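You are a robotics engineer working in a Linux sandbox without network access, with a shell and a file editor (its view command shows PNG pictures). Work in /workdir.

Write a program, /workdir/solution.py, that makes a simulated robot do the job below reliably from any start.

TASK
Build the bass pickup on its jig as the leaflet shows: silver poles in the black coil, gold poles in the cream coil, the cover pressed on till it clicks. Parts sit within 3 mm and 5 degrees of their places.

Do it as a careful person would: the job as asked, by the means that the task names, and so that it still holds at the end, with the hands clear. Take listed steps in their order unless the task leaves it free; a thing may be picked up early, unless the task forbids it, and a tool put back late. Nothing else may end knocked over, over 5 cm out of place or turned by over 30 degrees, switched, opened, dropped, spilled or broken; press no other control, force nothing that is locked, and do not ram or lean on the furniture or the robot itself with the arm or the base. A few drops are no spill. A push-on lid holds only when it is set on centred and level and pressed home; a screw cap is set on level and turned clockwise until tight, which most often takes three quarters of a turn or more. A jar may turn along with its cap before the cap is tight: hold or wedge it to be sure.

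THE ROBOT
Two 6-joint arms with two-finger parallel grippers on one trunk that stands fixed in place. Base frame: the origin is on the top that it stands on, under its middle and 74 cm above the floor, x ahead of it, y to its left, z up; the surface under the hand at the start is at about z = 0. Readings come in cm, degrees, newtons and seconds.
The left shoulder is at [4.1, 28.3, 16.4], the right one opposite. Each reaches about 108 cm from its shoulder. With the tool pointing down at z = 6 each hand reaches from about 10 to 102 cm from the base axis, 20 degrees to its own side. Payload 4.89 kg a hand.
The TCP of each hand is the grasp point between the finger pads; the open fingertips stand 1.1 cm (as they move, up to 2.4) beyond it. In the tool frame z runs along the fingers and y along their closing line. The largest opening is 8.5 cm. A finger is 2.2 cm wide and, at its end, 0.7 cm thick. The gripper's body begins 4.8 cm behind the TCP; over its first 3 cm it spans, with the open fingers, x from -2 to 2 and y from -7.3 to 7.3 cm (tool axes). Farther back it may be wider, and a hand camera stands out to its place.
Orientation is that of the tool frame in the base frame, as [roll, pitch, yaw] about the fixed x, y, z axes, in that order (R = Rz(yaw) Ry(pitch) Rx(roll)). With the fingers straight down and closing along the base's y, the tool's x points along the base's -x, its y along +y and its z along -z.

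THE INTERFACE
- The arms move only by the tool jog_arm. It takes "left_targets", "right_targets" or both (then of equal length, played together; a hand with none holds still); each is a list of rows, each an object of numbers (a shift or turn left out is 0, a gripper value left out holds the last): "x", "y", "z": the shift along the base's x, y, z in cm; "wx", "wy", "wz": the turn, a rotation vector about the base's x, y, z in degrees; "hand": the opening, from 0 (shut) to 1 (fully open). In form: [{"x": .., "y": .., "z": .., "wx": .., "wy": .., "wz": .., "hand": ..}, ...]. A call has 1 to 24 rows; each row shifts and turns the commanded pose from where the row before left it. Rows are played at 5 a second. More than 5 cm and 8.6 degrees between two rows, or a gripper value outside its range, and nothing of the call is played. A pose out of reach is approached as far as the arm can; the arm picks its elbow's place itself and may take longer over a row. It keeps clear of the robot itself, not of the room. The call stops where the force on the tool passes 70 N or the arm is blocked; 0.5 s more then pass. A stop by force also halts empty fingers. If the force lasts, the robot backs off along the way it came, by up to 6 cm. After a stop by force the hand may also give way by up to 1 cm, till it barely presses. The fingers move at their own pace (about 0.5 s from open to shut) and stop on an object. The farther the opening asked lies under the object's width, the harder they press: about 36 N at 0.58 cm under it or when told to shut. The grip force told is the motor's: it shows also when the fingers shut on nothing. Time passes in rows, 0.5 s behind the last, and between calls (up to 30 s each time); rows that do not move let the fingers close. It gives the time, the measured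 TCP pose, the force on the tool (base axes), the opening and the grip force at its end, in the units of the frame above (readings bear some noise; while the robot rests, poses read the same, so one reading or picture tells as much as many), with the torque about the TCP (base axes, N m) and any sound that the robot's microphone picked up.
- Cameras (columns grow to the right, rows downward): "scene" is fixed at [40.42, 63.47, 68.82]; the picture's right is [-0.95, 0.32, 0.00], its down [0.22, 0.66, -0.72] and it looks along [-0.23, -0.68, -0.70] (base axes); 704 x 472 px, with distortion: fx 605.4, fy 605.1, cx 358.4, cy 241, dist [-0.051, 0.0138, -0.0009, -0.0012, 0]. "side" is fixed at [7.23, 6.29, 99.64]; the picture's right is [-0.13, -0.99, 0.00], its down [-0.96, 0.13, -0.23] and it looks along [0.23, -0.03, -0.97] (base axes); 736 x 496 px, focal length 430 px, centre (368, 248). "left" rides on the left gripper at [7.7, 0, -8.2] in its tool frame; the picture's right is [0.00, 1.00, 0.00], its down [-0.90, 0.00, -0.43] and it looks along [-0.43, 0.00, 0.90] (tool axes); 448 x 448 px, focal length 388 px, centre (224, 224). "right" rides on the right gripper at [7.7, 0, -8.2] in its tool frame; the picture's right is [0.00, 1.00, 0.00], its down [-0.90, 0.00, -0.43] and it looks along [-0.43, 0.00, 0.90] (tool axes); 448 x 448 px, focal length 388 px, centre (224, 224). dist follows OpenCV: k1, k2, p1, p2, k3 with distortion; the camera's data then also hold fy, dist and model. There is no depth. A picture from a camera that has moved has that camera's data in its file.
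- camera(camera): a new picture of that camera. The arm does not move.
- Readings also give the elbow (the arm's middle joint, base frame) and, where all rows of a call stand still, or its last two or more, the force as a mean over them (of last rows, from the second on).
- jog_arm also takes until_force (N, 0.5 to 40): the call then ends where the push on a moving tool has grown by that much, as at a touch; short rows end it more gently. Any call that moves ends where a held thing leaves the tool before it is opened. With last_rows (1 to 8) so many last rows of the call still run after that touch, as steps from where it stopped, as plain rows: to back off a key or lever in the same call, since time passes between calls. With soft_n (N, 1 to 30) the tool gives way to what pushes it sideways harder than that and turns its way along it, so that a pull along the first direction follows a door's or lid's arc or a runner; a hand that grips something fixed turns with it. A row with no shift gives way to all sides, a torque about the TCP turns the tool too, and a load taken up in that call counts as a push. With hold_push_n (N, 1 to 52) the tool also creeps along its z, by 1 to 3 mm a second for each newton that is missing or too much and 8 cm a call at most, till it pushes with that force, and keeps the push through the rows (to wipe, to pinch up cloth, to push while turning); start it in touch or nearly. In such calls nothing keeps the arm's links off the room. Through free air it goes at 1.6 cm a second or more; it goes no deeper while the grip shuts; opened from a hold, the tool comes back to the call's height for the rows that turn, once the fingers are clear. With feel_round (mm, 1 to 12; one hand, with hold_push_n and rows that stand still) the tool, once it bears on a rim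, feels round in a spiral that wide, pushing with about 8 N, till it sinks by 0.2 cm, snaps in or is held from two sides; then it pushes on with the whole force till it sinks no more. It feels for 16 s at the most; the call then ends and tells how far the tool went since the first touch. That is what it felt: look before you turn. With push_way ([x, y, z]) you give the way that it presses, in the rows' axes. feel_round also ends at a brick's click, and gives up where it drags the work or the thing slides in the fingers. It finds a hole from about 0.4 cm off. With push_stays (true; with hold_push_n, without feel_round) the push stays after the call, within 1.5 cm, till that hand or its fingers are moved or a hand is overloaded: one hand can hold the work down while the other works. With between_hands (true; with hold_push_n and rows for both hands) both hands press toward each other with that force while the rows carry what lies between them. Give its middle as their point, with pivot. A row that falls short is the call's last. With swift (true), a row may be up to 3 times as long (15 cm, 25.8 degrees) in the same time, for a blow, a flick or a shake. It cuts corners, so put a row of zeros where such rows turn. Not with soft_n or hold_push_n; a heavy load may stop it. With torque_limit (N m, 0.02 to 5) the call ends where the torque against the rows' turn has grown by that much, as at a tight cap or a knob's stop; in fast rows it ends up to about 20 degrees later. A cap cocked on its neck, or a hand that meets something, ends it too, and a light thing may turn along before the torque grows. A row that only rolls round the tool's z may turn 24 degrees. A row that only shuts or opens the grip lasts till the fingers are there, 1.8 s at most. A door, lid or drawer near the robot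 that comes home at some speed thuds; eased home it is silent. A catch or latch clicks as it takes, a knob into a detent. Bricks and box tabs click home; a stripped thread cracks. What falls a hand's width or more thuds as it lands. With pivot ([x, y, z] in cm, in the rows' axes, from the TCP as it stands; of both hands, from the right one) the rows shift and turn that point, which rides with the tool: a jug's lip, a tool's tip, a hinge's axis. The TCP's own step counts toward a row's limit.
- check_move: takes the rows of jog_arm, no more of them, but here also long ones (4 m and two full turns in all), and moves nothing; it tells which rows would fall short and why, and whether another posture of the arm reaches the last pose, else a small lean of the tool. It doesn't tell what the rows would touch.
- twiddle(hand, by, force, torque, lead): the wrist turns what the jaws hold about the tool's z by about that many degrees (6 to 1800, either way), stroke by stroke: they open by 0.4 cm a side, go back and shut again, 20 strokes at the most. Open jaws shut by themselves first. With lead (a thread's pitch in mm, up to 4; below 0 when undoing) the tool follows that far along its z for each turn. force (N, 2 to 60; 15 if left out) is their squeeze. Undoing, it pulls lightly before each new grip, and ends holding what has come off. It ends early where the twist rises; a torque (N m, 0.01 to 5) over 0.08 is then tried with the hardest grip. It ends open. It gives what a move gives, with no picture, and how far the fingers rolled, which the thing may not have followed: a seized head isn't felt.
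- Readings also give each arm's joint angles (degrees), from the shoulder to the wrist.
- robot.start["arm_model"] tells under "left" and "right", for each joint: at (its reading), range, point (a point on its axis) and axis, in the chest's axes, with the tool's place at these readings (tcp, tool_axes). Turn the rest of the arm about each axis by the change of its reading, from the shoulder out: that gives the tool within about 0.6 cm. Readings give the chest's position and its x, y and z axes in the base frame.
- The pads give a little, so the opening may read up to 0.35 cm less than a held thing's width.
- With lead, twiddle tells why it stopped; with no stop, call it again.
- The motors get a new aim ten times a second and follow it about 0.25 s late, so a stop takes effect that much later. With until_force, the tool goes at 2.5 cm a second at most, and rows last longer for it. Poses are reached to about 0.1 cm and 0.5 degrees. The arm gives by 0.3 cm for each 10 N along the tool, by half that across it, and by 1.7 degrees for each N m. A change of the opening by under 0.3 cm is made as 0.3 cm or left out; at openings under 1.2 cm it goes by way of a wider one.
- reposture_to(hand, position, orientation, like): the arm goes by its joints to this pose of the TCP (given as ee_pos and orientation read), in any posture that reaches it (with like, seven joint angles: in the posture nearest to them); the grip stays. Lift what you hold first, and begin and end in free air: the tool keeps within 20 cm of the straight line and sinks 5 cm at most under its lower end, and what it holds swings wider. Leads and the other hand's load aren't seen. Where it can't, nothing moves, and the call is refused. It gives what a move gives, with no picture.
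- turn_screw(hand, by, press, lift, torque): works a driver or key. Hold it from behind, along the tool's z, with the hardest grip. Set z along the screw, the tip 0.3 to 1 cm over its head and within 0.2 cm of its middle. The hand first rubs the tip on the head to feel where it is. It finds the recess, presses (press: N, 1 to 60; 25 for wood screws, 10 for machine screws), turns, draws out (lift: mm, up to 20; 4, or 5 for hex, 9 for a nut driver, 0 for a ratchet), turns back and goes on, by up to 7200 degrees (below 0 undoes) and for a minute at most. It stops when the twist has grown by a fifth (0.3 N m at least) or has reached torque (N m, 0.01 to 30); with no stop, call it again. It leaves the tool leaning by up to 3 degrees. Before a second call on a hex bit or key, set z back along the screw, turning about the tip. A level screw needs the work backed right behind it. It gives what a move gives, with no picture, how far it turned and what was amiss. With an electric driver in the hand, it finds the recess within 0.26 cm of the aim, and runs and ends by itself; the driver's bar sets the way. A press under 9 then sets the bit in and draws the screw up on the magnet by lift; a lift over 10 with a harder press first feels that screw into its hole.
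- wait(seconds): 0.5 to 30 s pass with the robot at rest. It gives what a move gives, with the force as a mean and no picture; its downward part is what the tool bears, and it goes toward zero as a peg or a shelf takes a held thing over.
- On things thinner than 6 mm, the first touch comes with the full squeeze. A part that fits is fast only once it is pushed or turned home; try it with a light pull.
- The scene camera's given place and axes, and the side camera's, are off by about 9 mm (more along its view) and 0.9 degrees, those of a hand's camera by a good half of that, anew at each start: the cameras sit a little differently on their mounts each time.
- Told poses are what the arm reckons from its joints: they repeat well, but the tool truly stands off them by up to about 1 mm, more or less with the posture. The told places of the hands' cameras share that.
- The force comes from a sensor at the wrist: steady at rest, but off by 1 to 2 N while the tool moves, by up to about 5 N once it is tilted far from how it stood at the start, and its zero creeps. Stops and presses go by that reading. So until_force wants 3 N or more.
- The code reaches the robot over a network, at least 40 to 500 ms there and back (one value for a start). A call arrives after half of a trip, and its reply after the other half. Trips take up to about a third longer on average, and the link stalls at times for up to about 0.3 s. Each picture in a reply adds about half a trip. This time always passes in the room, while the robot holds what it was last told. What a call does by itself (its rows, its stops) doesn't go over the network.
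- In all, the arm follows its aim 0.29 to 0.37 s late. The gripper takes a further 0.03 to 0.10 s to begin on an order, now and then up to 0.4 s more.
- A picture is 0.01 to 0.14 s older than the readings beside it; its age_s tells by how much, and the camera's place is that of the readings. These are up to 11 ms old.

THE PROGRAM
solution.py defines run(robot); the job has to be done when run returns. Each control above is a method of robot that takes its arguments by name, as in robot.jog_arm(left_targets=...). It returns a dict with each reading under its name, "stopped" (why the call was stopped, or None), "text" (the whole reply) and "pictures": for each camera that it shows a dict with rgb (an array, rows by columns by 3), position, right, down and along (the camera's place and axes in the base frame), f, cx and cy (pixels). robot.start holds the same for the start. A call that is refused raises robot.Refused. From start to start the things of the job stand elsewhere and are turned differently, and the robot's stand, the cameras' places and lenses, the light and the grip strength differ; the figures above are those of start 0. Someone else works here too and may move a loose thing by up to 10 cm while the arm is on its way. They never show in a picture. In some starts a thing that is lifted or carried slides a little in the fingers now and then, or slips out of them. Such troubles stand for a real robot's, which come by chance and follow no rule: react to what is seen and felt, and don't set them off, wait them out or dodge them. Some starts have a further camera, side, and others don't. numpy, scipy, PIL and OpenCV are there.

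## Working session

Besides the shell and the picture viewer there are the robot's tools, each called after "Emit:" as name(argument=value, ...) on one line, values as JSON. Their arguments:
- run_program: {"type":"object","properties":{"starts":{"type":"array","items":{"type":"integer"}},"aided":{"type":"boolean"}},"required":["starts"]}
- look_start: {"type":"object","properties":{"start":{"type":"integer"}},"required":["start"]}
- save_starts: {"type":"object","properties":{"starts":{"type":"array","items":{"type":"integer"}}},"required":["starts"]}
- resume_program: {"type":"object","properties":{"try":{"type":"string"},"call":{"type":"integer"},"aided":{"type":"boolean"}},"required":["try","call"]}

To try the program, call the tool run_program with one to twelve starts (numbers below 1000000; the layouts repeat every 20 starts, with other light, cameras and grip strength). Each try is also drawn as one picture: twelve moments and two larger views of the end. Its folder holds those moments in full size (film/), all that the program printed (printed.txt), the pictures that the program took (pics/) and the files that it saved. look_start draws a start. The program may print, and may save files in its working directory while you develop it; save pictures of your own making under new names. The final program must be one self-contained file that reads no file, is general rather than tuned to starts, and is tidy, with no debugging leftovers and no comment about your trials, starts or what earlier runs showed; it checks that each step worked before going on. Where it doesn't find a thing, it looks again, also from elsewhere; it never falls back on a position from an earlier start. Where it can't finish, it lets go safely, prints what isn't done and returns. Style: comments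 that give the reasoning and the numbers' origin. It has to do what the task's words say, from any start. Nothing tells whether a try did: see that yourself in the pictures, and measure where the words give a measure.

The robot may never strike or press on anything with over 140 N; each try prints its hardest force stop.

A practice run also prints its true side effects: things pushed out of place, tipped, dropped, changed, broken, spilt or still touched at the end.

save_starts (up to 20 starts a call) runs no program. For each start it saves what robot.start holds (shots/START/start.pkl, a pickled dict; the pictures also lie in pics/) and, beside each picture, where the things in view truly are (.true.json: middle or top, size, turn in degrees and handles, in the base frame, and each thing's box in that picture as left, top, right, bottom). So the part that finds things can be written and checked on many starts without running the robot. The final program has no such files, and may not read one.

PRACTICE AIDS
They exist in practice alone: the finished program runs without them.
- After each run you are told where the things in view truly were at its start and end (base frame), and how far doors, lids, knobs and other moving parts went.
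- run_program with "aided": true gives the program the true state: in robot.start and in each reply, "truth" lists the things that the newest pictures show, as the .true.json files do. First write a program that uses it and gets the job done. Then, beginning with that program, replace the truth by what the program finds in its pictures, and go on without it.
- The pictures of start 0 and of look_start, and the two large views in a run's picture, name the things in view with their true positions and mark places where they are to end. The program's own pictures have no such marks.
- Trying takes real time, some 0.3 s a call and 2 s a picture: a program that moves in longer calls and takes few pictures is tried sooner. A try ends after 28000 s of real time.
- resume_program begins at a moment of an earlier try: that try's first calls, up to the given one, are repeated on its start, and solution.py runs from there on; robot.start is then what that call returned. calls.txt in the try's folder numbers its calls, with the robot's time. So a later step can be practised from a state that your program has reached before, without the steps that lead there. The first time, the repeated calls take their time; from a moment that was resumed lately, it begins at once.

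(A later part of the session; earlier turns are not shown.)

```bash
cd /workdir; cat src/a_head.py src/f_bench.py
```

```text
"""Builds the bass pickup on its jig: plate, magnet, two coils, eight poles, cover.

Everything is found with the two hand cameras. Each part has a small edge model that is fitted to
the pictures: on the bench before it is gripped, in the fingers just over its seat, and once more
after it is let go. Lengths are in cm, angles in degrees, poses are 4 x 4 matrices.
"""
import collections
import functools
import itertools

import cv2
import numpy as np
from scipy import fft, ndimage, stats
from scipy.spatial.transform import Rotation

UP = np.array([0.0, 0.0, 1.0])
SIGNS = (1, -1)


# ---------------------------------------------------------------- poses

def pose(x=0.0, y=0.0, z=0.0, yaw=0.0, pitch=0.0, roll=0.0):
    T = np.eye(4)
    T[:3, :3] = Rotation.from_euler("ZYX", [yaw, pitch, roll], degrees=True).as_matrix()
    T[:3, 3] = x, y, z
    return T


def nudge(step):
    """The pose made of a shift and a rotation vector (radians)."""
    T = np.eye(4)
    T[:3, :3] = Rotation.from_rotvec(step[3:]).as_matrix()
    T[:3, 3] = step[:3]
    return T


def step_of(T):
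    return np.r_[T[:3, 3], Rotation.from_matrix(T[:3, :3]).as_rotvec()]


def inv(T):
    return np.linalg.inv(T)


def carry(T, points):
    return np.asarray(points) @ T[:3, :3].T + T[:3, 3]


def shifted(T, shift):
    return pose(*shift) @ T


def raised(T, dz):
    return pose(z=dz) @ T


def yaw_of(T):
    return np.degrees(np.arctan2(T[1, 0], T[0, 0]))


def tilt_of(T):
    return np.degrees(np.arccos(np.clip(T[2, 2], -1, 1)))


def wrap(angle, period=360.0):
    return (angle + period / 2) % period - period / 2


def apart(A, B):
    """Distance of two poses in the plane of the bench."""
    return np.linalg.norm(A[:2, 3] - B[:2, 3])


# ---------------------------------------------------------------- what is on the bench


class Bench:
    """The two hands, and every thing's place as last seen."""

    def __init__(self, robot):
        self.hands = [Hand(robot, "left"), Hand(robot, "right")]
        self.tall = [Thing("mast", MAST, pose())]  # things that paths must go round
        self.arm_bases = [Thing("arm base", ARM_BASE, pose(*hand.base)) for hand in self.hands]
        self.built = []                            # the jig and the parts on it
        self.loose = []
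        self.failed_grips = []                     # tool poses that are better not tried again
        self.working = self.hands[0]               # the hand that the other has last made way for

    @property
    def jig(self):
        return self.built[0]

    def solids(self, near, *left_out):
        return [thing.solid for thing in self.built + self.loose
                if thing not in left_out and apart(thing.pose, near) < 20]

    def on_the_work(self, thing):
        return thing.pose[2, 3] > JIG_TOP and self.jig.covers(thing.middle, 0)

    def other(self, hand):
        return self.hands[1 - self.hands.index(hand)]

    # ------------------------------------------------------------ getting about

    def room_from_tall(self, hand, tool, points):
        """check_move keeps the wrist off the mast, which is part of the robot, but not off the leaflet."""
        tall = [thing.solid for thing in self.tall]
        return min(distance_to(carry(tool, points), tall), distance_to(hand.wrist(tool), tall[1:]) - 6)

    def route(self, hand, goal, *onward):
        """A path over everything low and round everything tall that the arm can follow, or None."""
        points = hand.outside
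        # The finished pickup is 4.8 cm tall.
        height = max([4.8] + [thing.outside[:, 2].max() for thing in self.loose]) + 1.2
        first, last = (raised(T, max(0, height - carry(T, points)[:, 2].min())) for T in (hand.aim, goal))
        if hand.thing:  # a part that is turned on the way would dip below a slanting path
            first[2, 3] = last[2, 3] = max(first[2, 3], last[2, 3])
        # Between x = 21 and 32 the hand can spin freely: its camera stands out by 10 cm.
        free_first, free_last = (pose(x=np.clip(T[0, 3], 21, 32) - T[0, 3]) @ T for T in (first, last))
        middle = [pose(28 - T[0, 3], -T[1, 3]) @ T for T in (first, last)]
        # Leaving or entering a tight place is fine; the way between must be no tighter.
        least = min([2.0] + [self.room_from_tall(hand, T, points) - 0.3 for T in (hand.aim, goal)])
        for between in [], [free_first, free_last], [free_first, *middle, free_last]:
            path = [first, *between, last, goal]
            if (all(self.room_from_tall(hand, T, points) >= least for _, T in hand.rows(path, 2.0, 12.0))
                    and hand.can_follow([*path, *onward])):
                return path
        return None

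    def park(self, hand):
        if hand.swing is None:
            hand.move(*self.route(hand, hand.parking(AHEAD)) or [raised(hand.aim, 10), hand.parking(AHEAD)])

    def make_way(self, hand, goal):
        """Parks the other arm, right round where the goal is near its base, and brings this one back."""
        self.working, other = hand, self.other(hand)
        self.park(other)
        if np.linalg.norm(goal[:2, 3] - other.base) < 32:
            other.swing_to(AWAY)
        if hand.swing:
            hand.swing_to(AHEAD)

    # ------------------------------------------------------------ looking

    def views_from(self, hand, places, most=None):
        """Pictures from those of the places that the open hand can get to."""
        views = []
        for place in places:
            if len(views) != most and self.room_from_tall(hand, place, hand_skin(FULL_GAP)) > 1.5:
                self.make_way(hand, place)
                if hand.gap < FULL_GAP - 0.5:
                    hand.set_gap(FULL_GAP)
                path = self.route(hand, place)
                if path:
                    hand.move(*path)
                    views.append(hand.look())
        return views

    def wide_views(self, hand, shift=0.0):
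        """Four pictures from 32 cm up, 37 cm square, that overlap by half."""
        return self.views_from(hand, [viewpoint([x + shift, (y + shift) * hand.outward, 0], 32, 0, -22)
                                      for x, y in [(38, 27), (20, 27), (38, 9), (22, 4)]])

    def rear_view(self, hand, shift=0.0):
        """The strip beside the mast, seen from in front."""
        return self.views_from(hand, [viewpoint([6, (15 + shift) * hand.outward, 0], 32, -170 * hand.outward, -5)])

    def locate_jig(self, hand, views):
        """The jig's rough pose, from one picture, the likeliest first: they don't yet agree with each other."""
        for shift in 0.0, 4.0, -4.0:
            for view in reversed(self.wide_views(hand, shift) if shift else views):
                jig = find_jig(view, (5, 45, -25, 30))
                if jig is not None:
                    return jig
        raise Unfinished("the jig wasn't found")

    def calibrate(self, hand, wide_views):
        """Finds the jig, and from views all round it how this hand's camera sits and tints."""
        rough = self.jig.pose if self.built else self.locate_jig(hand, wide_views)
        for distance in 19.5, 23.0:
            # Turning the hand shows a sideways error of the mount, leaning it an error in depth.
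            turns = [(90, 15), (0, -15), (-90, 15), (-90, -25), (-175, 0)]
            views = self.views_from(hand, [viewpoint(carry(rough, 2 * UP), distance, yaw * hand.outward, lean)
                                           for yaw, lean in turns])
            jig, quality = find_mount(hand.lens, views, rough)
            if quality > 0.8 and len(views) > 3:
                break
        else:
            raise Unfinished(f"the {hand.side} camera's pictures of the jig don't agree")
        # Only views from other places can tell a roll of the camera from a turn of the jig.
        jig, quality = fit(JIG, jig, views + wide_views, JIG_LEEWAY, reach=10, lens=hand.lens)
        note("mount", hand.side, round(quality, 2), step_of(hand.lens.error), step_of(jig))
        # Under white light the jig's wood has 1.27 times its green in red and 0.69 in blue.
        hand.lens.balance = np.array([1.27, 1.0, 0.69]) / colour_at(carry(jig, JIG.spots), views + wide_views)
        # The jig's y is made to point to its lettered side, whose brightness varies the more.
        strips = [carry(jig, grid(np.arange(-3, 3, 0.05), s * np.array([2.8, 3.0, 3.2]), 0.9)) for s in SIGNS]
        busy = [np.mean([view.sample(view.project(strip)[None])[0, :, 1].std() for view in views]) for strip in strips]
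        self.built = [Thing("jig", JIG, jig @ pose(yaw=180 * np.argmax(busy)))]

    @property
    def area(self):
        """This station's part of the bench. The next one's small parts, some much like poles, begin 36 cm to the left."""
        y = self.jig.pose[1, 3]
        return -6, 56, y - 44, y + 35

    def get_ready(self):
        # The hands may start just behind the leaflet's top, which is yet to be found: they rise and pass over it.
        for hand in self.hands:
            hand.move(raised(hand.aim, max(0, PARKING_HEIGHT - hand.aim[2, 3])))
            self.park(hand)
        views = []
        for hand in self.hands:
            wide = self.wide_views(hand)
            self.calibrate(hand, wide)
            views += wide + self.rear_view(hand)
        self.tall += filter(None, [find_leaflet(views, (-6, 60, -40, 40))])
        self.take_stock(views, self.area)

    def take_stock(self, views, area, missed=None):
        """Finds the loose parts in the area anew; the missed one also if it has fallen over."""
        x0, x1, y0, y1 = area
        old = [thing for thing in self.loose if thing.shape not in (RACK, PLATE_REST, MAGNET_REST)
               and x0 + 2 < thing.pose[0, 3] < x1 - 2 and y0 + 2 < thing.pose[1, 3] < y1 - 2]
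        self.loose = [thing for thing in self.loose if thing not in old]
        found = []

        def known():
            return self.tall + self.arm_bases + self.built + self.loose + found

        if all(thing.shape is not PLATE for thing in known()):  # it mostly leans on another part
            found += find_askew("plate", PLATE, views, area, known())
        found += [thing for thing in find_upright(views, area, known())
                  if thing.shape is not POLE or thing.pose[1, 3] < self.area[3]]
        if missed and missed.shape is POLE:
            found += find_strayed_poles(views, area, known())
        elif missed:
            # A part on its side can pass for a poorly seen upright one.
            vague = [thing for thing in found if thing.name == missed.name and thing.quality < 0.87]
            found = [thing for thing in found if thing not in vague]
            if all(thing.name != missed.name for thing in known()):
                found += find_askew(missed.name, missed.shape, views, area, known()) or vague
        for thing in found:
            for before in old:
                if before.shape is thing.shape and before.lying == thing.lying and apart(before.pose, thing.pose) < 0.5:
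                    thing.tries, thing.seen_close = before.tries, before.seen_close
                    thing.name = before.name if before.seen_close else thing.name
            if thing.shape is MAGNET and thing.pose[2, 3] == REST_TOP:
                self.loose.append(Thing("magnet rest", MAGNET_REST, raised(thing.pose, -REST_TOP)))
        self.loose += found
        note("stock", [(t.name, t.pose[:3, 3].round(1).tolist(), round(tilt_of(t.pose)), round(float(t.quality), 2)) for t in found])

    def survey(self, missed, shift):
        views = [view for hand in self.hands for view in self.wide_views(hand, shift) + self.rear_view(hand, shift)]
        self.loose = [thing for thing in self.loose if thing.shape is not PLATE_REST]  # it may have been misjudged
        self.take_stock(views, self.area, missed)

    def look_round(self, T, missed=None):
        """Takes stock within 14 cm of this place, from three sides: further than a thing gets moved."""
        views = []
        for hand in self.working, self.other(self.working):
            places = [viewpoint([*T[:2, 3], 0], 30, yaw * hand.outward, lean)
                      for lean in (-12, 5) for yaw in (80, -20, -110, -170)]
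            views += self.views_from(hand, filter(hand.suits, places), 3 - len(views))
            if len(views) >= 2:
                return self.take_stock(views, around(T, 14), missed)
```

```bash
cd /workdir; cat src/g_handling.py
```

```text
# ---------------------------------------------------------------- picking up and putting down

LIFT = 6.0                # parts are lifted this far: the finished pickup is 4.75 cm tall
SPARE, TIGHT = 1.2, 0.55  # the fingers open this much wider than the part, with room and without
POLE_TIP = 1.45           # the fingertips' height on a pole: a third of it is between the pads

# A way to take a thing: how unwelcome it is, the tool's pose in the thing's frame, the width that is
# gripped, and where the part goes next: to its "seat", the "other hand", or a better place on the "bench".
Grip = collections.namedtuple("Grip", "cost pose width goal")


def grip_at(tip, yaw, lean, width):
    """The tool's pose that has the middle of the fingertips at this point."""
    return backed_off(tool_pose(tip, yaw, lean), tip_reach(width))


def upright_grips(step):
    """Off-centre, leaning and high grips cost more; the worst only serve to get a part out of a tight spot."""
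    if step.shape is POLE:
        return [Grip(0.012 * abs(lean), grip_at([0, 0, step.tip], yaw, lean, step.width), step.width,
                     "seat" if abs(lean) < 30 else "bench")
                for yaw in range(0, 360, 15) for lean in (0, 12, -12, 24, -24, 34, -34)]
    grips = []
    for yaw, x, lean, rise in itertools.product((0, 180), range(-3, 4), (0, 10, -10, 20, -20, 32, -32, -45), (0, 0.6)):
        # Leaning lowers a corner of the 2.2 cm wide fingertip. That corner then does the gripping, so it is put
        # at the tip's height, and must lie on the part's side: the shortest, the magnet's, ends at 3.2 cm.
        corner = carry(pose(yaw=yaw, pitch=-lean), [-1.1 * np.sign(lean), 0, 0])
        if step.tip + rise < step.top - 0.25 and abs(x + corner[0]) < 3.1:
            tool = grip_at([x, 0, step.tip + rise - corner[2]], yaw, lean, step.width)
            # In the magnet's seat, its stops leave the fingers only the middle.
            direct = abs(x) <= (0 if step.shape is MAGNET else 2) and abs(lean) <= 20
            cost = 0.1 * abs(x) + 0.03 * abs(lean) + rise + (not direct)
            grips.append(Grip(cost, tool, step.width, "seat" if direct else "bench"))
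            if step.shape is PLATE and x == 0:  # where it lies against something, by the one rail that is free
                grips += [Grip(cost + 2, pose(y=RAIL_Y * s) @ tool, RAIL_WIDTH, "bench") for s in SIGNS]
    return grips


def lying_grips(thing):
    """Grips for a part that has fallen over. They are set out in a frame in its middle, with z up and x along it."""
    _, width, height = thing.shape.size
    if tilt_of(thing.pose) > 135:
        # On its back, it is taken near an end with the hand leaning outward, so that it can be turned end over end.
        return [Grip(2 * (abs(lean) < 45), pose(z=height / 2, yaw=yaw, roll=180)
                     @ grip_at([-2.5 * np.sign(lean), 0, 1.2 - height / 2], 0, lean, width), width, "bench")
                for yaw in (0, 180) for lean in (45, -45, 15, -15)]
    if thing.shape is not POLE:
        lie = pose(z=height / 2, roll=-90 * np.sign(thing.pose[2, 1]))
        return [Grip(0.1 * abs(x) + 0.03 * abs(lean), lie @ grip_at([x, 0, max(width / 2 - 1.2, -0.2)], yaw, lean, height),
                     height, "bench") for yaw in (0, 180) for x in range(-3, 4) for lean in (0, 15, -15)]
    # A pole is taken with a corner of the pads. Square across and just short of its middle, that leaves an end
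    # free for the other hand. One that has rolled against something is first fetched from there at any angle.
    grips = []
    for yaw, corner, lean in itertools.product(range(0, 360, 5), SIGNS, (0, 15, 30)):
        sine, cosine = abs(pose(yaw=yaw)[[1, 0], 0])
        width, square = POLE_WIDTH * cosine + height * sine, yaw % 180 == 0 and corner > 0 and lean < 30
        tool = grip_at([-0.1 if square else 0.3 * corner, 0, -0.3], 0, -lean * corner, width) @ pose(x=1.1 * corner)
        grips.append(Grip(0.01 * lean + (0 if square else 1.5 + sine * cosine / 2),
                          pose(z=height / 2, roll=-90) @ pose(yaw=90 + yaw) @ tool, width, "other hand" if square else "bench"))
    return grips


def room_for(bench, tool, points, thing):
    """How far the points stay from other things, here and on the way in along the fingers and out upward."""
    swept = np.vstack([carry(T, points) for T in (tool, backed_off(tool, 3), backed_off(tool, LIFT), raised(tool, 3))])
    # The tall things are known less exactly.
    return min(distance_to(swept, bench.solids(tool, thing)), distance_to(swept, [tall.solid for tall in bench.tall]) - 0.5)


def plan_grip(bench, thing, grips):
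    """The hand, the grip, the opening to come with and the path to over the thing; or None."""
    options, middle = {hand: [] for hand in bench.hands}, thing.outside.mean(0, keepdims=True)
    for grip in grips:
        tool = thing.pose @ grip.pose
        hands = [hand for hand in bench.hands if hand.suits(tool)]
        if not hands or clearance(carry(tool, hand_skin(grip.width)), bench.solids(tool, thing)) < 0:
            continue
        if hidden(middle, carry(tool, CAMERA_AT), [tall.solid for tall in bench.tall]):
            continue
        for spare in SPARE, TIGHT:
            room = room_for(bench, tool, hand_skin(grip.width + spare), thing)
            if room > 0:
                cost = grip.cost + (SPARE - spare) / 2 - min(room, 0.6)
                cost += sum(abs(tool - T).max() < 0.4 for T in bench.failed_grips)
                for hand in hands:
                    # The far arm has to reach round the mast and the near arm's base.
                    bias = abs(hand.twist(tool)) / 1500 - 0.006 * hand.outward * tool[1, 3]
                    options[hand].append((cost + bias, grip, grip.width + spare))
                break
    for choices in options.values():
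        choices.sort(key=lambda option: option[0])
    for hand in sorted(filter(options.get, options), key=lambda hand: options[hand][0][0]):
        bench.make_way(hand, thing.pose)
        for _, grip, gap in options[hand][:40]:
            tool = thing.pose @ grip.pose
            path = bench.route(hand, backed_off(tool, LIFT), tool)
            if path:
                note("plan", hand.side, thing.name, thing.pose[:3, 3].round(1), "tilt %.0f cost %.2f" % (tilt_of(thing.pose), _), "lean %.0f" % (180 - tilt_of(tool)), round(gap - grip.width, 1), grip.goal, round(grip.width, 2))
                return hand, grip, gap, path
    note("no plan", thing.name, thing.pose[:3, 3].round(1), [len(o) for o in options.values()])
    return None


def see_close(bench, hand, thing, enough):
    """Measures a loose thing from just above, and returns the picture."""
    view, solids = hand.look(), bench.solids(thing.pose, thing) + [tall.solid for tall in bench.tall]
    if thing.views:
        T, _ = fit_askew(thing.shape, thing.pose, thing.views + [view], solids)
        quality = fit(thing.shape, T, [view], FREE / 20, solids, reach=3)[1]
    elif thing.lying:
        bars = find_bars([view], around(thing.middle, 2.5), thing.pose[2, 3] - POLE_WIDTH / 2)
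        T, quality = (bars[0].pose, 1) if bars else (thing.pose, 0)
        T = T if T[:3, 2] @ thing.pose[:3, 2] > 0 else T @ about_middle(POLE, pose(pitch=180))
    else:
        T, quality = fit_close(thing.shape, thing.pose, [view], FLAT, solids)
    note("close", thing.name, name_by_colour(thing.shape, T, [view], solids), round(quality, 2), step_of(inv(thing.pose) @ T), colour_at(carry(T, thing.shape.spots), [view], solids).round(2))
    if quality < enough:
        raise Setback(f"the {thing.name} isn't where it was")
    thing.pose = T
    return view


def pick_up(bench, wanted, thing, hand, grip, gap, path):
    """Lifts the thing. False where, from close by, it isn't the wanted part or needs another plan."""
    planned = thing.pose
    hand.move(*path, gap=gap)
    bench.failed_grips.append(planned @ grip.pose)  # until it has worked
    view = see_close(bench, hand, thing, 0.7)
    if not thing.lying:
        name = name_by_colour(thing.shape, thing.pose, [view])
        if not name:
            raise Setback(f"what looked like the {wanted} is something else")
        thing.name, thing.seen_close = name, True
    if not thing.lying and thing.name != wanted or apart(thing.pose, planned) > 0.8:
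        bench.failed_grips.pop()
        return False
    tool = thing.pose @ grip.pose
    if not hand.can_follow([backed_off(tool, 2.5), tool]):
        return False
    hand.move(backed_off(tool, 2.5))
    if hand.probe(2.5 * tool[:3, 2]):
        if np.linalg.norm((tool - hand.tool)[:3, 3]) > BEAR:
            raise Setback(f"the fingers touched something beside the {thing.name}")
        hand.move(tool)  # they only graze what it lies on
    if not thing.lying:  # it may have been moved while the fingers came down
        planned = thing.pose
        see_close(bench, hand, thing, 0.45)
        if apart(thing.pose, planned) > 0.5:
            raise Setback(f"the {thing.name} has moved")
    hand.set_gap(0)
    note("gap", hand.gap, grip.width)
    # The pads give by up to 0.35 cm, and a pole that is taken at an angle may turn square between them.
    if not (POLE_WIDTH if thing.shape is POLE else grip.width) - 0.4 < hand.gap < grip.width + 0.3:
        raise Setback(f"the fingers missed the {thing.name}")
    # The jaws centre and square the part; they leave its place along and up the pads as it was.
    held, middle = inv(grip.pose), [0, 0, thing.shape.size[2] / 2]
    shift = carry(inv(hand.tool) @ thing.pose, middle) - carry(held, middle)
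    hand.thing, hand.held = thing, shifted(held, shift * [1, 0, 1])
    bench.loose.remove(thing)
    bench.failed_grips.pop()
    hand.move(raised(tool, 1.0), raised(tool, LIFT), step=1.5)
    return True


def slide_clear(bench, thing, grips):
    """Slides a part that the fingers can't get round into the open, under their shut tips. False if it can't."""
    solids = bench.solids(thing.pose, thing) + [other.solid for other in bench.tall + bench.arm_bases]
    least = min(distance_to(thing.outside, solids), 0.4) - 0.15  # it may slide along what it lies against
    plain, ways = sorted(grips, key=lambda grip: grip.cost)[:2], []
    for yaw in range(0, 360, 15):
        for shift in carry(pose(yaw=yaw), grid(np.arange(0.6, 9.1, 0.6), [0], 0)):
            if distance_to(thing.outside + shift, solids) < least:
                break
            # Room for a plain grip counts most; then coming nearer to the jig, where both hands reach well.
            T = shifted(thing.pose, shift)
            room = max(room_for(bench, T @ grip.pose, hand_skin(grip.width + TIGHT), thing) for grip in plain)
            ways.append((min(room, 1.5) - 0.05 * apart(T, bench.jig.pose), shift))
    top = np.r_[thing.middle[:2, 3], carry(thing.pose, corners_of(thing.shape.boxes[0]))[:, 2].max()]
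    tools = [grip_at(top, yaw, lean, 0) for lean in (0, 20, -20, 40, -40) for yaw in range(0, 360, 30)]
    for _, shift in sorted(ways, key=lambda way: -way[0])[:3]:
        roomy = [tool for tool in tools
                 if all(room_for(bench, shifted(tool, k * shift), hand_skin(0), thing) > 0 for k in (0, 0.5, 1))]
        for hand in sorted(bench.hands, key=lambda hand: -hand.outward * top[1]):
            for tool in [tool for tool in roomy if hand.suits(tool) and hand.suits(shifted(tool, shift))][:20]:
                bench.make_way(hand, tool)
                path = bench.route(hand, backed_off(tool, LIFT), raised(tool, 1.5), tool, shifted(tool, shift))
                if path:
                    note("slide", hand.side, thing.name, thing.pose[:3, 3].round(1), shift.round(1), "lean %.0f" % (180 - tilt_of(tool)))
                    hand.move(*path, raised(tool, 1.5), gap=0)
                    hand.lower(tool[2, 3] - 1.0)
                    hand.probe(shift, force=25)  # well over the friction of a part that is pressed with 8 N
                    thing.pose = shifted(thing.pose, shift)
                    hand.move(raised(hand.aim, 2), step=1.0)
                    return True
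    return False


def hand_over(bench, giver):
    """Passes a pole that was picked up lying to the other hand, which takes it by its free end."""
    taker, pole = bench.other(giver), giver.thing
    if giver.held[0, 2] > 0:  # its two ends are alike, so the free one can be called its top
        giver.held = giver.held @ pose(z=pole.shape.size[2], roll=180)
    # The hands meet in a V over the middle of the bench, each with its camera on the outside.
    give = tool_pose([32, 0, 12], -90 * giver.outward, 45)
    outside = giver.held[2, :2]
    grip = grip_at([0, 0, POLE_TIP], np.degrees(np.arctan2(-outside[1], -outside[0])), 0, POLE_WIDTH)
    take = give @ giver.held @ grip
    for hand, goal in (giver, give), (taker, backed_off(take, 5)):
        if hand.swing:
            hand.swing_to(AHEAD)
        path = bench.route(hand, goal)
        if not path:
            raise Setback("the hands can't meet")
        hand.move(*path, gap=POLE_WIDTH + SPARE if hand is taker else None)
    taker.move(backed_off(take, 2))
    taker.probe(2 * take[:3, 2])
    taker.set_gap(0)
    note("taken", taker.gap, taker.force, step_of(inv(take) @ taker.tool))
    if abs(taker.gap - POLE_WIDTH) > 0.3:
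        taker.let_go(SPARE)
        raise Setback("the other hand missed the pole")
    taker.thing, taker.held = pole, inv(taker.tool) @ giver.tool @ giver.held
    giver.let_go(SPARE)
    return taker


def put_down(bench, hand):
    """Sets what the hand holds on a free spot nearby, if it can upright or so nearly that it rights itself."""
    part, upright = hand.thing.shape.skin, inv(hand.held)
    axis = np.cross(upright[:3, 2], -UP)
    lean = 180 - tilt_of(upright)
    # The hand can lean by 50 degrees, and by 70 where it holds a part on end. A pole must stand; the others fall
    # on their faces from 45 degrees, and on end from 68. Failing that, the part is laid down as it was taken,
    # where there is more room to take it again.
    tilts = [0, lean] if lean < 50 else [90] if hand.thing.shape is POLE else [45, 90] if lean < 115 else [68, 180]
    # The station's mat reaches 28 cm to either side of the jig, and the parts are up to 13 cm long.
    spots = grid(range(18, 42, 3), bench.jig.pose[1, 3] + np.arange(-21, 22, 3), 0)
    spots = sorted(spots, key=lambda spot: np.linalg.norm(spot[:2] - hand.tool[:2, 3]))
    for tilt, room in itertools.product(tilts, (2.0, 1.0, 0.3)):
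        turn = nudge(np.r_[0, 0, 0, np.radians(tilt) * axis / (np.linalg.norm(axis) + 1e-9)])
        turned, foot = turn @ upright, part[carry(turn, part)[:, 2].argmin()]
        points = np.vstack([hand_skin(round(hand.gap + SPARE, 1)), hand.outside])
        lowest = carry(turned, points)[:, 2].min()
        if carry(turn, foot)[2] - lowest > 0.8 and tilt < tilts[-1]:
            continue  # the hand would touch down long before the part
        if tilt < 90:  # it needs room to fall into, too
            points = np.vstack([points, carry(inv(turned), part - foot + carry(turn, foot))])
        first = yaw_of(hand.tool @ FINGERS_DOWN) - yaw_of(turned @ FINGERS_DOWN)
        tools = (pose(*spot - lowest * UP, first + yaw) @ turned
                 for spot in spots for yaw in (0, 60, -60, 120, -120, 180))
        roomy = (tool for tool in tools if hand.suits(tool) and room_for(bench, tool, points, hand.thing) > room)
        for tool in itertools.islice(roomy, 25):
            bench.make_way(hand, tool)
            path = bench.route(hand, raised(tool, 1.2), tool, backed_off(tool, 6))
            if path:
                note("put down", hand.thing.name, tilt, room, round(lean), tool[:3, 3].round(1))
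                hand.move(*path)
                hand.probe(-1.4 * UP)
                return hand.let_go(SPARE)
    raise Unfinished(f"there is no room to put the {hand.thing.name} down")


def get_clear(bench, hand):
    """After a setback: empties the hand and lifts it off the work."""
    if hand.thing:
        hand.move(raised(hand.aim, 3), step=1.0)
        put_down(bench, hand)
    elif carry(hand.tool, hand.outside)[:, 2].min() < LIFT:
        hand.let_go(0.5)
```

```bash
cd /workdir; cat src/h_job.py
```

```text
# ---------------------------------------------------------------- the job

# One step of the leaflet.
#   base, seat:      the index of the built thing that takes the part, and the part's place on that
#   width, tip, top: the part is gripped across this width, with the fingertips this high on a side that ends at top
#   mouth, floor:    how far over the seat the part can first catch on something, and the fingers
#   slack:           a part that bears on something within this of its depth is in, one that is higher has caught
Step = collections.namedtuple("Step", "name shape base seat width tip top mouth floor slack")

STEPS = [
    # The plate is too thin to pinch off the bench, so it is taken by its two rails.
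    Step("plate", PLATE, 0, pose(z=JIG_TOP), 4.5, 0.28, RAIL_TOP, JIG_PIN_TOP - JIG_TOP, 0, 0.3),
    # The magnet is so low that the pads need all of its side. It lies between stops that are 0.24 cm high.
    Step("magnet", MAGNET, 1, pose(z=PLATE_TOP), 1.2, 0.05, 0.6, 0.24, 0, 0.13),
    Step("black coil", COIL, 1, pose(y=ROW_Y, z=RAIL_TOP), 2.3, 0.15, 1.3, PLATE_PIN_TOP - RAIL_TOP, 0, 0.3),
    # No finger fits between the coils: the second is held by its top, started on its pins and let go.
    Step("cream coil", COIL, 1, pose(y=-ROW_Y, z=RAIL_TOP), 2.3, 0.9, 1.3, 1.3, 1.3, 0.15),
    # A pole stands on the plate, 1.9 cm under the coil's top, where the fingers must stop.
    *(Step(name, POLE, base, pose(x=x, z=PLATE_TOP - RAIL_TOP), POLE_WIDTH, POLE_TIP, 2.2, 1.9, 1.9, 0.3)
      for name, base in (("silver pole", 3), ("gold pole", 4)) for x in HOLES_X),
    # The cover first bears on its catches, 0.17 cm over home.
    Step("cover", COVER, 1, pose(z=PLATE_TOP), 5.38, 1.0, 2.15, 2.2, 0, 0.4),
]

BUILT = np.array([0.3, 0.3, 0.002, 1e-4, 1e-4, 0.02])  # leeway of a part that sits in its seat


def choose(bench, step):
    """The loose thing to try next. From afar a pole's colour can deceive, so any pole may be worth a close look."""
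    for shift in 0.0, 4.0, None:
        things = [thing for thing in bench.loose if thing.tries < 5
                  and (thing.name == step.name or thing.shape is step.shape is POLE and not thing.seen_close)]
        if things:
            # One that has fallen onto the work goes first: it is in the others' way.
            return min(things, key=lambda thing: (thing.tries // 2, thing.name != step.name,
                                                  not bench.on_the_work(thing), thing.lying, -thing.quality))
        if shift is not None:
            bench.survey(step, shift)
    raise Unfinished(f"no {step.name} was found that can be taken")


def see_held(hand, view):
    """Measures how the part sits in the fingers.

    One picture tells little about depth, so the part is taken to be as deep in the fingers as before,
    unless the picture agrees clearly better with its having slid down and swung between the pads.
    """
    thing, guess = hand.thing, hand.tool @ hand.held
    # Only the larger parts have enough edges to tell a shift along the pads from one in depth.
    along = 0.03 if thing.shape in (POLE, MAGNET) else 0.3
    T, quality = fit_close(thing.shape, guess, [view], np.array([along, 0.3, 0.01, 0.03, 0.005, 0.03]), reach=4)
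    note("held", round(quality, 2), step_of(inv(guess) @ T))
    # The holes behind a pole look too much like its rims to tell a slide by. The dark magnet's long sides
    # are vague, so it counts as unmoved while its ends, which lie across the picture, are in place.
    _, normal, _, found = find_edges(view, thing.shape, T, (), 2)
    ends = abs(normal[:, 1]) > 0.8
    if thing.shape is not POLE and not (thing.shape is MAGNET and found[ends].sum() > 0.8 * ends.sum()):
        pads = hand.tool @ pose(z=1.5)
        fits = [fit(thing.shape, raised(pads @ pose(pitch=swing) @ inv(pads) @ guess, -drop), [view],
                    np.array([along, 0.3, 1.0, 0.03, 0.2, 0.03]), reach=6)
                for drop in (0, 0.3, 0.6, 0.9) for swing in (0, 8, -8, 16, -16)]
        slid, slid_quality = max(fits, key=lambda result: result[1])
        change = abs(step_of(inv(guess) @ slid))
        if slid_quality > quality + 0.1 and (change[:3].max() > 0.2 or change[4] > np.radians(4)):
            T, quality = slid, slid_quality
            note("slid", round(quality, 2), step_of(inv(guess) @ T))
    if quality < 0.4:
        raise Setback(f"the {thing.name} has shifted in the fingers")
    thing.pose, hand.held = T, inv(hand.tool) @ T


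def see_seat(bench, step, view, thing):
    """The seat's pose in this picture: the jig is measured first, then the part that bears the seat."""
    jig, quality = fit(JIG, bench.jig.pose, [view], JIG_LEEWAY,
                       [other.solid for other in bench.built[1:] + [thing]], reach=6)
    note("jig", round(quality, 2), step_of(inv(bench.jig.pose) @ jig))
    if quality > 0.6:
        shift = jig @ inv(bench.jig.pose)
        for other in bench.built:
            other.pose = shift @ other.pose
    base = bench.built[step.base]
    if step.base:
        solids = [other.solid for other in bench.built[1:] + [thing] if other is not base]
        T, quality = fit(base.shape, base.pose, [view], BUILT, solids, reach=4)
        note("base", round(quality, 2), step_of(inv(base.pose) @ T))
        if quality > 0.6:
            base.pose = T
    return base.pose @ step.seat


def line_up(bench, step, hand, turn, hover):
    """Lines the part up over its seat by sight. Returns the tool's pose with the part home."""
    for _ in range(3):
        view = hand.look()
        see_held(hand, view)
        seat = see_seat(bench, step, view, hand.thing) @ turn
        home = seat @ inv(hand.held)
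        error = step_of(inv(seat) @ hand.thing.pose)
        note("error", error)
        # Part and seat are seen in one picture, so so small a rest can be made up blind.
        if np.linalg.norm(error[:2]) < 0.25 and np.linalg.norm(error[3:]) < 0.03:
            break
        hand.move(raised(home, hover))
    return home


def press_to_click(hand, most):
    """Pushes down, 7 N harder each time, until the cover clicks or the push has grown by `most`."""
    unloaded = hand.force[2]
    for _ in range(6):
        if "snap" in hand.heard or hand.force[2] - unloaded > most:
            break
        hand.move(raised(hand.aim, -0.2))
        note("press", hand.force, hand.tool[2, 3].round(2), hand.heard)


def set_in(bench, step, hand):
    """Carries the part over its seat, lines it up there and sets it in by touch."""
    seat, hover = bench.built[step.base].pose @ step.seat, step.mouth + 0.7
    # Every part fits either way round; a pole's frame is turned so that the fingers close across the coil.
    if step.shape is POLE:
        hand.held = hand.held @ pose(yaw=yaw_of(inv(hand.held) @ FINGERS_DOWN))
    for turn in sorted((pose(), pose(yaw=180)), key=lambda T: abs(hand.twist(seat @ T @ inv(hand.held)))):
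        tool = raised(seat @ turn @ inv(hand.held), hover)
        bench.make_way(hand, tool)
        path = bench.route(hand, raised(tool, max(0, LIFT - seat[2, 3] - hover)), tool)
        if path:
            break
    else:
        raise Setback(f"the {step.name} can't be brought to the jig in this grip")
    hand.move(*path)
    if hand.probe((tool - hand.aim)[:3, 3]):
        raise Setback(f"something is in the {step.name}'s way")
    hand.heard = ""
    for _ in range(2):
        home = line_up(bench, step, hand, turn, hover)
        fingertips = carry(inv(hand.held), np.vstack([corners_of(pad) for pad in finger_boxes(step.width)[:2]]))
        depth = home[2, 3] + max(0, step.floor - fingertips[:, 2].min())
        hand.move(raised(home, hover))
        hand.lower(depth - 0.5)
        note("set", round(hand.tool[2, 3] - depth, 2), "let go", round(depth - home[2, 3], 2), hand.force)
        if hand.tool[2, 3] > depth + step.slack:
            hand.feel()
            hand.lower(depth - 0.5)
            note("felt", round(hand.tool[2, 3] - depth, 2), hand.force, step_of(inv(home) @ hand.tool))
        if hand.tool[2, 3] < depth + step.slack:
            if step.shape is COVER:
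                press_to_click(hand, 20)  # harder, and it slides in the fingers
            hand.ease()
            return hand.let_go(TIGHT)
        hand.move(raised(hand.aim, home[2, 3] + hover - hand.tool[2, 3]), raised(home, hover), step=1.0)
    raise Setback(f"the {step.name} doesn't go in")


def bear_on(bench, hand, shape, seat):
    """Bears with the shut fingertips on the middle of a part in its seat. Returns how high over home it is."""
    tools = [seat @ grip_at([0, 0, shape.size[2]], yaw, 0, 0) for yaw in (0, 180)]
    tool = min(tools, key=lambda tool: abs(hand.twist(tool)))
    path = bench.route(hand, raised(tool, 1.5), tool)
    if not path:
        raise Setback("the fingertips can't get to the seat")
    hand.move(*path, gap=0)
    hand.lower(tool[2, 3] - 0.8)
    note("bear", round(hand.tool[2, 3] - tool[2, 3], 2), hand.force)
    return hand.tool[2, 3] - tool[2, 3]


def is_seated(bench, step, hand, thing):
    """Whether the part that has left the hand sits in its seat."""
    hand.set_gap(FULL_GAP)
    views = [hand.look()]
    thing.pose = bench.built[step.base].pose @ step.seat
    thing.pose = seat = see_seat(bench, step, views[0], thing)
    solids = [other.solid for other in bench.built]
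    if step.shape is POLE:
        leeway = np.array([0.02, 0.02, 1.0, 1e-4, 1e-4, 1e-4])  # the hole leaves it only its height to differ in
    else:
        leeway = FREE
        views += bench.views_from(hand, [viewpoint(seat[:3, 3], 19, yaw * hand.outward, 0) for yaw in (0, 30, -30)], 1)
    T, quality = fit_close(step.shape, seat, views, leeway, solids)
    corners = corners_of(step.shape.boxes[0])
    off = abs(carry(T, corners) - carry(seat, corners)).max(0)
    there = quality > 0.6 and off[:2].max() < 0.3 and name_by_colour(step.shape, T, views, solids)
    note("seated?", step.name, there, round(quality, 2), off.round(2), step_of(inv(seat) @ T))
    if step.shape is COVER:
        if "snap" not in hand.heard and there and off[2] < 0.6:
            bear_on(bench, hand, COVER, seat)
            press_to_click(hand, 32)  # 40 N in all; a push fit takes up to 30
            hand.move(raised(hand.aim, 5))
        return "snap" in hand.heard
    if step.shape is POLE:
        # The rim of an empty hole fits the model too, but 0.2 cm lower. In doubt, touch has to tell.
        if quality > 0.7 and off[2] < 0.1:
            return True
        height = bear_on(bench, hand, POLE, seat)
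        hand.move(raised(hand.aim, 5))
        return -0.24 < height < 0.16  # the coil's top is 0.3 cm lower, and all touches read about 0.06 low
    thing.pose, _ = fit(step.shape, seat, views[:1], BUILT, solids, reach=4)
    return there and off[2] < 0.22  # the lowest thing to catch on is a magnet's stop


def attempt(bench, step, thing):
    """Tries to bring the thing to its seat, or to where it is easier to take. False if it was left alone."""
    grips = lying_grips(thing) if thing.lying else upright_grips(step)
    plan = plan_grip(bench, thing, grips)
    thing.tries += 1 if plan else 2
    if not plan:
        return thing.shape is not POLE and slide_clear(bench, thing, grips)  # a pole would fall or roll
    if not pick_up(bench, step.name, thing, *plan):
        return False
    hand, grip = plan[:2]
    if grip.goal == "seat":
        set_in(bench, step, hand)
    else:
        put_down(bench, hand_over(bench, hand) if grip.goal == "other hand" else hand)
    return True


def went_in(bench, step, thing):
    """Sees what came of an attempt: whether the part sits in its seat, or else where it is now."""
    for hand in bench.hands:
        get_clear(bench, hand)
    near_seat = thing not in bench.loose and apart(thing.pose, bench.built[step.base].pose @ step.seat) < 3
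    if near_seat and is_seated(bench, step, bench.working, thing):
        return True
    bench.look_round(thing.pose, step)
    return False


def do_step(bench, step):
    thing = None
    for _ in range(24):
        try:
            if thing and went_in(bench, step, thing):
                return bench.built.append(thing)
            thing = None
            thing = choose(bench, step)
            if not attempt(bench, step, thing):
                thing = None
        except Setback as setback:
            print(f"Setback: {setback}.")
            note("SETBACK", setback)
    raise Unfinished(f"the {step.name} couldn't be put in place")


def run(robot):
    bench = Bench(robot)
    try:
        bench.get_ready()
        plates = [thing.pose for thing in bench.loose if thing.shape is PLATE]
        for step in STEPS:
            note("=====", step.name)
            do_step(bench, step)
            if plates:
                bench.look_round(plates.pop())  # the plate may have hidden other things
        print("The pickup is built and its cover has clicked.")
    except (Unfinished, Setback, robot.Refused) as reason:
        undone = dict.fromkeys(step.name for step in STEPS[max(len(bench.built) - 1, 0):])
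        print(f"Stopped: {reason}. Not done: {', '.join(undone)}.")
    for hand in bench.hands:
        try:
            get_clear(bench, hand)
            bench.park(hand)
        except (Unfinished, Setback, robot.Refused) as reason:
            print(f"The {hand.side} hand isn't clear: {reason}.")
```

```bash
cd /workdir; cat src/b_shapes.py | sed -n 1,210p; cut -c1-900 runs/027_start11/notes.txt | tail -4
```

```text
# ---------------------------------------------------------------- the things' shapes
# An edge is sampled as rows of 12 numbers: a point, the edge's direction there, and the normals
# of the two faces that meet in it. It can be seen where one of these faces looks at the camera.

def line(a, b, face1, face2, spacing=0.25):
    a, b = np.array(a, float), np.array(b, float)
    length = np.linalg.norm(b - a)
    n = max(1, round(length / spacing))
    points = a + (np.arange(n)[:, None] + 0.5) / n * (b - a)
    return np.c_[points, np.tile(np.r_[(b - a) / length, face1, face2], (n, 1))]


def arc(centre, radius, n, start=0, end=360, face=UP, wall=True):
    """A level arc at the rim of a top or bottom face; without a wall, the rim of a hole or a mark."""
    angle = np.radians(start + (end - start) * (np.arange(n) + 0.5) / n)
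    out = np.c_[np.cos(angle), np.sin(angle), np.zeros(n)]
    faces = np.tile(face, (n, 1))
    return np.c_[centre + radius * out, np.cross(UP, out), faces, out if wall else faces]


def outline(half_x, half_y, z, corner, at=(0, 0), face=UP, spacing=0.25):
    """A level rectangle with round corners, at the rim of a top or bottom face."""
    x, y = at
    edges = []
    for s in SIGNS:
        a, b = half_x - corner, half_y - corner
        edges.append(line([x - a, y + s * half_y, z], [x + a, y + s * half_y, z], face, [0, s, 0], spacing))
        edges.append(line([x + s * half_x, y - b, z], [x + s * half_x, y + b, z], face, [s, 0, 0], spacing))
    if corner > 0.5:
        for k, (sx, sy) in enumerate([(1, 1), (-1, 1), (-1, -1), (1, -1)]):
            edges.append(arc([x + sx * a, y + sy * b, z], corner, 6, 90 * k, 90 * k + 90, face))
    return np.vstack(edges)


def box(half_x, half_y, z0, z1, at=(0, 0)):
    return np.array([[at[0] - half_x, at[1] - half_y, z0], [at[0] + half_x, at[1] + half_y, z1]])


def drum(radius, height):
    return [box(radius * x, radius * y, 0, height) for x, y in [(1, 0.44), (0.9, 0.7), (0.7, 0.9), (0.44, 1)]]


def grid(xs, ys, z):
    return np.array([[x, y, z] for x in xs for y in ys], float)


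def skin(boxes, spacing):
    """Points all over the boxes' faces."""
    points = []
    for solid in boxes:
        axes = [np.linspace(low, high, int((high - low) / spacing) + 2) for low, high in solid.T]
        cloud = np.array(list(itertools.product(*axes)))
        points.append(cloud[((cloud == solid[0]) | (cloud == solid[1])).any(1)])
    return np.vstack(points)


class Shape:
    """A thing's solid boxes, edges, round posts (x, y, z0, z1, radius) and colour spots.

    Its origin is the middle of its underside and x is its long way.
    """

    def __init__(self, boxes, edges=(), posts=(), spots=None):
        self.boxes, self.edges = boxes, np.vstack([np.zeros((0, 12)), *edges])
        self.posts, self.spots = posts, spots
        self.size = np.ptp(np.vstack(boxes), axis=0)

    def skin(self):
        return skin(self.boxes, 0.5)

    def edges_from(self, eye):
        """The edges that face the eye, with the posts' outlines, which depend on where the eye is."""
        edges = [self.edges]
        for x, y, z0, z1, radius in self.posts:
            toward = np.array([eye[0] - x, eye[1] - y, 0.0])
            distance = np.linalg.norm(toward) + 1e-9
            toward /= distance
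            k = min(radius / distance, 1.0)
            for s in SIGNS:
                p = [x, y, 0] + radius * (k * toward + s * np.sqrt(1 - k * k) * np.cross(UP, toward))
                edges.append(line(p + z0 * UP, p + z1 * UP, toward, toward, 0.15))
        edges = np.vstack(edges)
        sight = eye - edges[:, :3]
        sight /= np.linalg.norm(sight, axis=1, keepdims=True)
        return edges[np.maximum((sight * edges[:, 6:9]).sum(1), (sight * edges[:, 9:]).sum(1)) > 0.15]


# Edges were measured by fitting these models to close views from all round, heights of seats by touch.
HOLES_X = (-2.85, -0.95, 0.95, 2.85)  # pole holes along a coil
ROW_Y = 1.2                           # the coils' axes beside the plate's
JIG_TOP, JIG_PIN_TOP = 2.4, 3.35
PLATE_TOP, RAIL_TOP, PLATE_PIN_TOP = 0.15, 0.75, 1.45
RAIL_Y, RAIL_WIDTH = 2.08, 0.34       # the plate's two rails, which bear the coils
POLE_WIDTH = 0.95
REST_TOP = 1.0                        # of the block that the magnet comes on
CORNERS = list(itertools.product(SIGNS, SIGNS))

JIG = Shape(
    [box(7.5, 3.8, 0, 0.9), box(6.4, 2.0, 0, 2.3)] + [box(0.2, 0.2, 0, JIG_PIN_TOP, (5.7 * s, 0)) for s in SIGNS],
    # The upper block's rim is rounded, and shows 1 mm under its top.
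    [outline(7.5, 3.8, 0.88, 0.3), outline(7.5, 3.8, 0.03, 0.3, face=-UP), outline(6.39, 1.99, 2.3, 0.2)]
    + [arc([6.6 * s, 2.9 * t, 0.98], 0.34, 12, wall=False) for s, t in CORNERS],
    posts=[(5.7 * s, 0, JIG_TOP, JIG_PIN_TOP - 0.3, 0.21) for s in SIGNS],
    spots=grid((-4, -2, 0, 2, 4), (-1, 1), JIG_TOP))

PLATE = Shape(
    [box(5.05, 2.75, 0, PLATE_TOP), box(6.3, 0.75, 0, PLATE_TOP)]
    + [box(3.6, RAIL_WIDTH / 2, 0, RAIL_TOP, (0, RAIL_Y * s)) for s in SIGNS]
    + [box(0.16, 0.16, 0, PLATE_PIN_TOP, (4.0 * s, ROW_Y * t)) for s, t in CORNERS],
    [line([-4.75, 2.75 * s, PLATE_TOP], [4.75, 2.75 * s, PLATE_TOP], UP, -UP) for s in SIGNS]
    + [line([5.05 * s, 0.95 * t, PLATE_TOP], [5.05 * s, 2.45 * t, PLATE_TOP], UP, -UP, 0.2) for s, t in CORNERS]
    + [line([5.2 * s, 0.78 * t, PLATE_TOP], [6.05 * s, 0.64 * t, PLATE_TOP], UP, -UP, 0.2) for s, t in CORNERS]
    + [line([6.3 * s, -0.35, PLATE_TOP], [6.3 * s, 0.35, PLATE_TOP], UP, -UP, 0.15) for s in SIGNS]
    + [arc([5.7 * s, 0, PLATE_TOP], 0.23, 12, wall=False) for s in SIGNS]
    + [outline(3.6, RAIL_WIDTH / 2, RAIL_TOP - 0.01, 0.05, (0, RAIL_Y * s), spacing=0.35) for s in SIGNS],
    posts=[(4.0 * s, ROW_Y * t, 0.3, PLATE_PIN_TOP - 0.2, 0.17) for s, t in CORNERS],
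    spots=grid((-4.6, -2.7, -1, 0, 1, 2.7, 4.6), (-0.3, 0.3), PLATE_TOP))

MAGNET = Shape(
    [box(3.2, 0.6, 0, 0.6)],
    [outline(3.18, 0.58, 0.58, 0.1, spacing=0.15), outline(3.18, 0.58, 0.02, 0.1, face=-UP)],
    spots=grid(np.linspace(-2.7, 2.7, 9), (-0.2, 0.2), 0.35))  # inside it: they show its colour however it lies

COIL = Shape(
    [box(3.9, 1.13, 0, 1.3), box(4.35, 0.8, 0, 1.3), box(4.58, 0.3, 0, 1.3)],
    [outline(4.6, 1.15, 1.3, 0.92), outline(4.6, 1.15, 0, 0.92, face=-UP, spacing=0.5)]
    + [arc([x, 0, 1.3], 0.48, 16, wall=False) for x in HOLES_X]
    + [arc([4.0 * s, 0, 1.3], 0.19, 8, wall=False) for s in SIGNS],
    spots=grid((-3.6, -1.9, 0, 1.9, 3.6), (-0.65, 0.65), 1.3))

POLE = Shape(
    [box(0.42, 0.42, 0, 2.2)],
    [arc([0, 0, 2.17], 0.45, 24), arc([0, 0, 0.04], 0.46, 20, face=-UP)],
    posts=[(0, 0, 0.15, 2.05, 0.47)],
    spots=grid((-0.18, 0, 0.18), (-0.18, 0, 0.18), 2.2))

# From close by, the two rims of a pole's chamfer show apart.
POLE_FACE = Shape(POLE.boxes, [arc([0, 0, 2.2], 0.395, 24), arc([0, 0, 0], 0.43, 20, face=-UP)])
POLE_OUTLINE = Shape(POLE.boxes, [arc([0, 0, 2.12], 0.47, 24), arc([0, 0, 0], 0.43, 20, face=-UP)])

COVER = Shape(
    [box(4.92, 2.69, 0, 2.15)],
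    [outline(4.9, 2.67, 2.13, 0.36), outline(4.92, 2.69, 0, 0.36, face=-UP, spacing=0.5)]
    + [arc([x, ROW_Y * s, 2.15], 0.525, 12, wall=False) for x in HOLES_X for s in SIGNS],
    spots=grid((-4, -1.9, 0, 1.9, 4), (-2.1, 0, 2.1), 2.15))

# Things that only have to be kept clear of: the poles' rack and the wooden rests.
RACK = Shape(
    [box(6.7, 3.6, 0, 1.3)],
    [outline(6.7, 3.6, 1.28, 0.2)]
    + [arc([x, 2.1 * s, 1.3], 0.51, 12, wall=False) for x in (-5.1, -1.7, 1.7, 5.1) for s in SIGNS])

PLATE_REST = Shape(
    [box(0.3, 1.8, 0, 1.4, (3.0 * s, 0)) for s in SIGNS] + [box(3.0, 0.8, 0, 0.3)],
    [outline(0.3, 1.8, 1.35, 0.05, (3.0 * s, 0), spacing=0.2) for s in SIGNS])

MAGNET_REST = Shape([box(2.5, 1.3, 0, REST_TOP)])

# The camera mast at the robot's origin: its round foot, a block, the bracket over that, and the column.
MAST = Shape(drum(5.0, 4.2) + [box(3.5, 3.5, 0, 8.4), box(9.3, 2.7, 8.4, 10.7, (-2, 0)), box(9.0, 2.5, 10, 60, (-7, 0))])
ARM_BASE = Shape(drum(7.5, 22))


def tip_reach(gap):
    """How far the fingertips stand beyond the TCP: they swing on 5.7 cm links.

    Fitted to touches on the bench; gives the stated 1.1 cm when open and 2.4 cm when shut.
    """
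    return np.sqrt(5.71 ** 2 - (gap / 2 - 0.55) ** 2) - 3.25


def finger_boxes(gap):
    """Pads, finger backs and links in the tool frame, as the hand camera shows them."""
    g, tip = gap / 2, tip_reach(gap)
    sections = [(1.15, 0.0, 0.8, 0.0, 4.0), (1.15, 0.0, 1.5, 1.0, 4.0), (2.0, -0.3, 3.3, 3.3, 9.0)]
    return [box(half_x, (outer - inner) / 2, tip - back, tip - front, (0, s * (g + (outer + inner) / 2)))
            for half_x, inner, outer, front, back in sections for s in SIGNS]


def corners_of(solid):
    return np.array(list(itertools.product(*solid.T)))


def hidden(points, eye, solids):
    """Which points a box hides from the eye. `solids` lists (pose, boxes)."""
    result = np.zeros(len(points), bool)
    for T, boxes in solids:
        back = inv(T)
        start = carry(back, points)
        ray = carry(back, eye) - start + 1e-9
        for low, high in boxes:
            # Shrunk a little, so that a box doesn't hide its own edges.
            t0, t1 = (low + 0.06 - start) / ray, (high - 0.06 - start) / ray
            enter, leave = np.minimum(t0, t1).max(1), np.maximum(t0, t1).min(1)
            result |= (enter < leave) & (leave > 0) & (enter < 1)
    return result


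def distance_to(points, solids):
    """The least distance from any of the points to any box; below 0 inside one."""
    least = np.inf
    for T, boxes in solids:
        local = carry(inv(T), points)
        for low, high in boxes:
            out = np.maximum(low - local, local - high)
            least = min(least, (np.linalg.norm(np.maximum(out, 0), axis=1) + np.minimum(out.max(1), 0)).min())
    return least


#52 no plan magnet [29.4  8.7  0. ] [0, 0]
#52 no plan magnet [29.4  8.7  0. ] [0, 0]
#62 stock [('cream coil', [42.0, -13.1, 0.0], 0, 0.87), ('black coil', [43.1, 25.4, 0.0], 0, 0.89), ('magnet', [29.4, 8.7, 0.0], 0, 0.92), ('plate rest', [24.1, 13.5, 0.0], 0, 1.0), ('gold pole', [22.1, -21.5, 0.0], 0, 0.89), ('silver pole', [41.4, -5.4, 0.0], 0, 0.85), ('gold pole', [43.0, -19.6, 0.0], 0, 0.97), ('silver pole', [38.6, -1.5, 0.0], 0, 0.75), ('silver pole', [42.9, -2.4, 0.0], 0, 0.81), ('silver pole', [40.7, -28.9, 0.0], 0, 0.67), ('gold pole', [10.0, 8.4, 0.0], 0, 0.9), ('silver pole', [18.8, -17.1, 0.0], 0, 0.84), ('gold pole', [27.8, -30.9, 0.0], 0, 0.83), ('gold pole', [37.9, -25.7, 0.0], 0, 0.62)]
#72 stock [('cream coil', [42.0, -13.1, 0.0], 0, 0.89), ('black coil', [43.0, 25.4, 0.0], 0, 0.97), ('magnet', [29.4, 8.7, 0.0], 0, 1.0), ('plate rest', [24.1, 13.5, 0.0], 0, 1.0), ('gold pole', [42.9, -19.6, 0.0], 0, 0.85), ('gold pole', [22.2, -21.5, 0.0], 0, 0.75), ('silver pole', [43.0, -2.4, 0.0], 0, 0.6), ('silver pole', [41.3, -5.3, 0.0], 0, 0.75), ('silver pole', [38.6, -1.5, 0.0], 0, 0.78), ('gold pole', [27.9, -31.0, 0.0], 0, 0.82), ('silver pole', [18.8, -17.2, 0.0], 0, 0.81), ('gold pole', [10.0, 8.3, 0.0], 0, 0.93), ('gold pole', [40.8, -27.1, 0.0], 0, 0.71)]
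```

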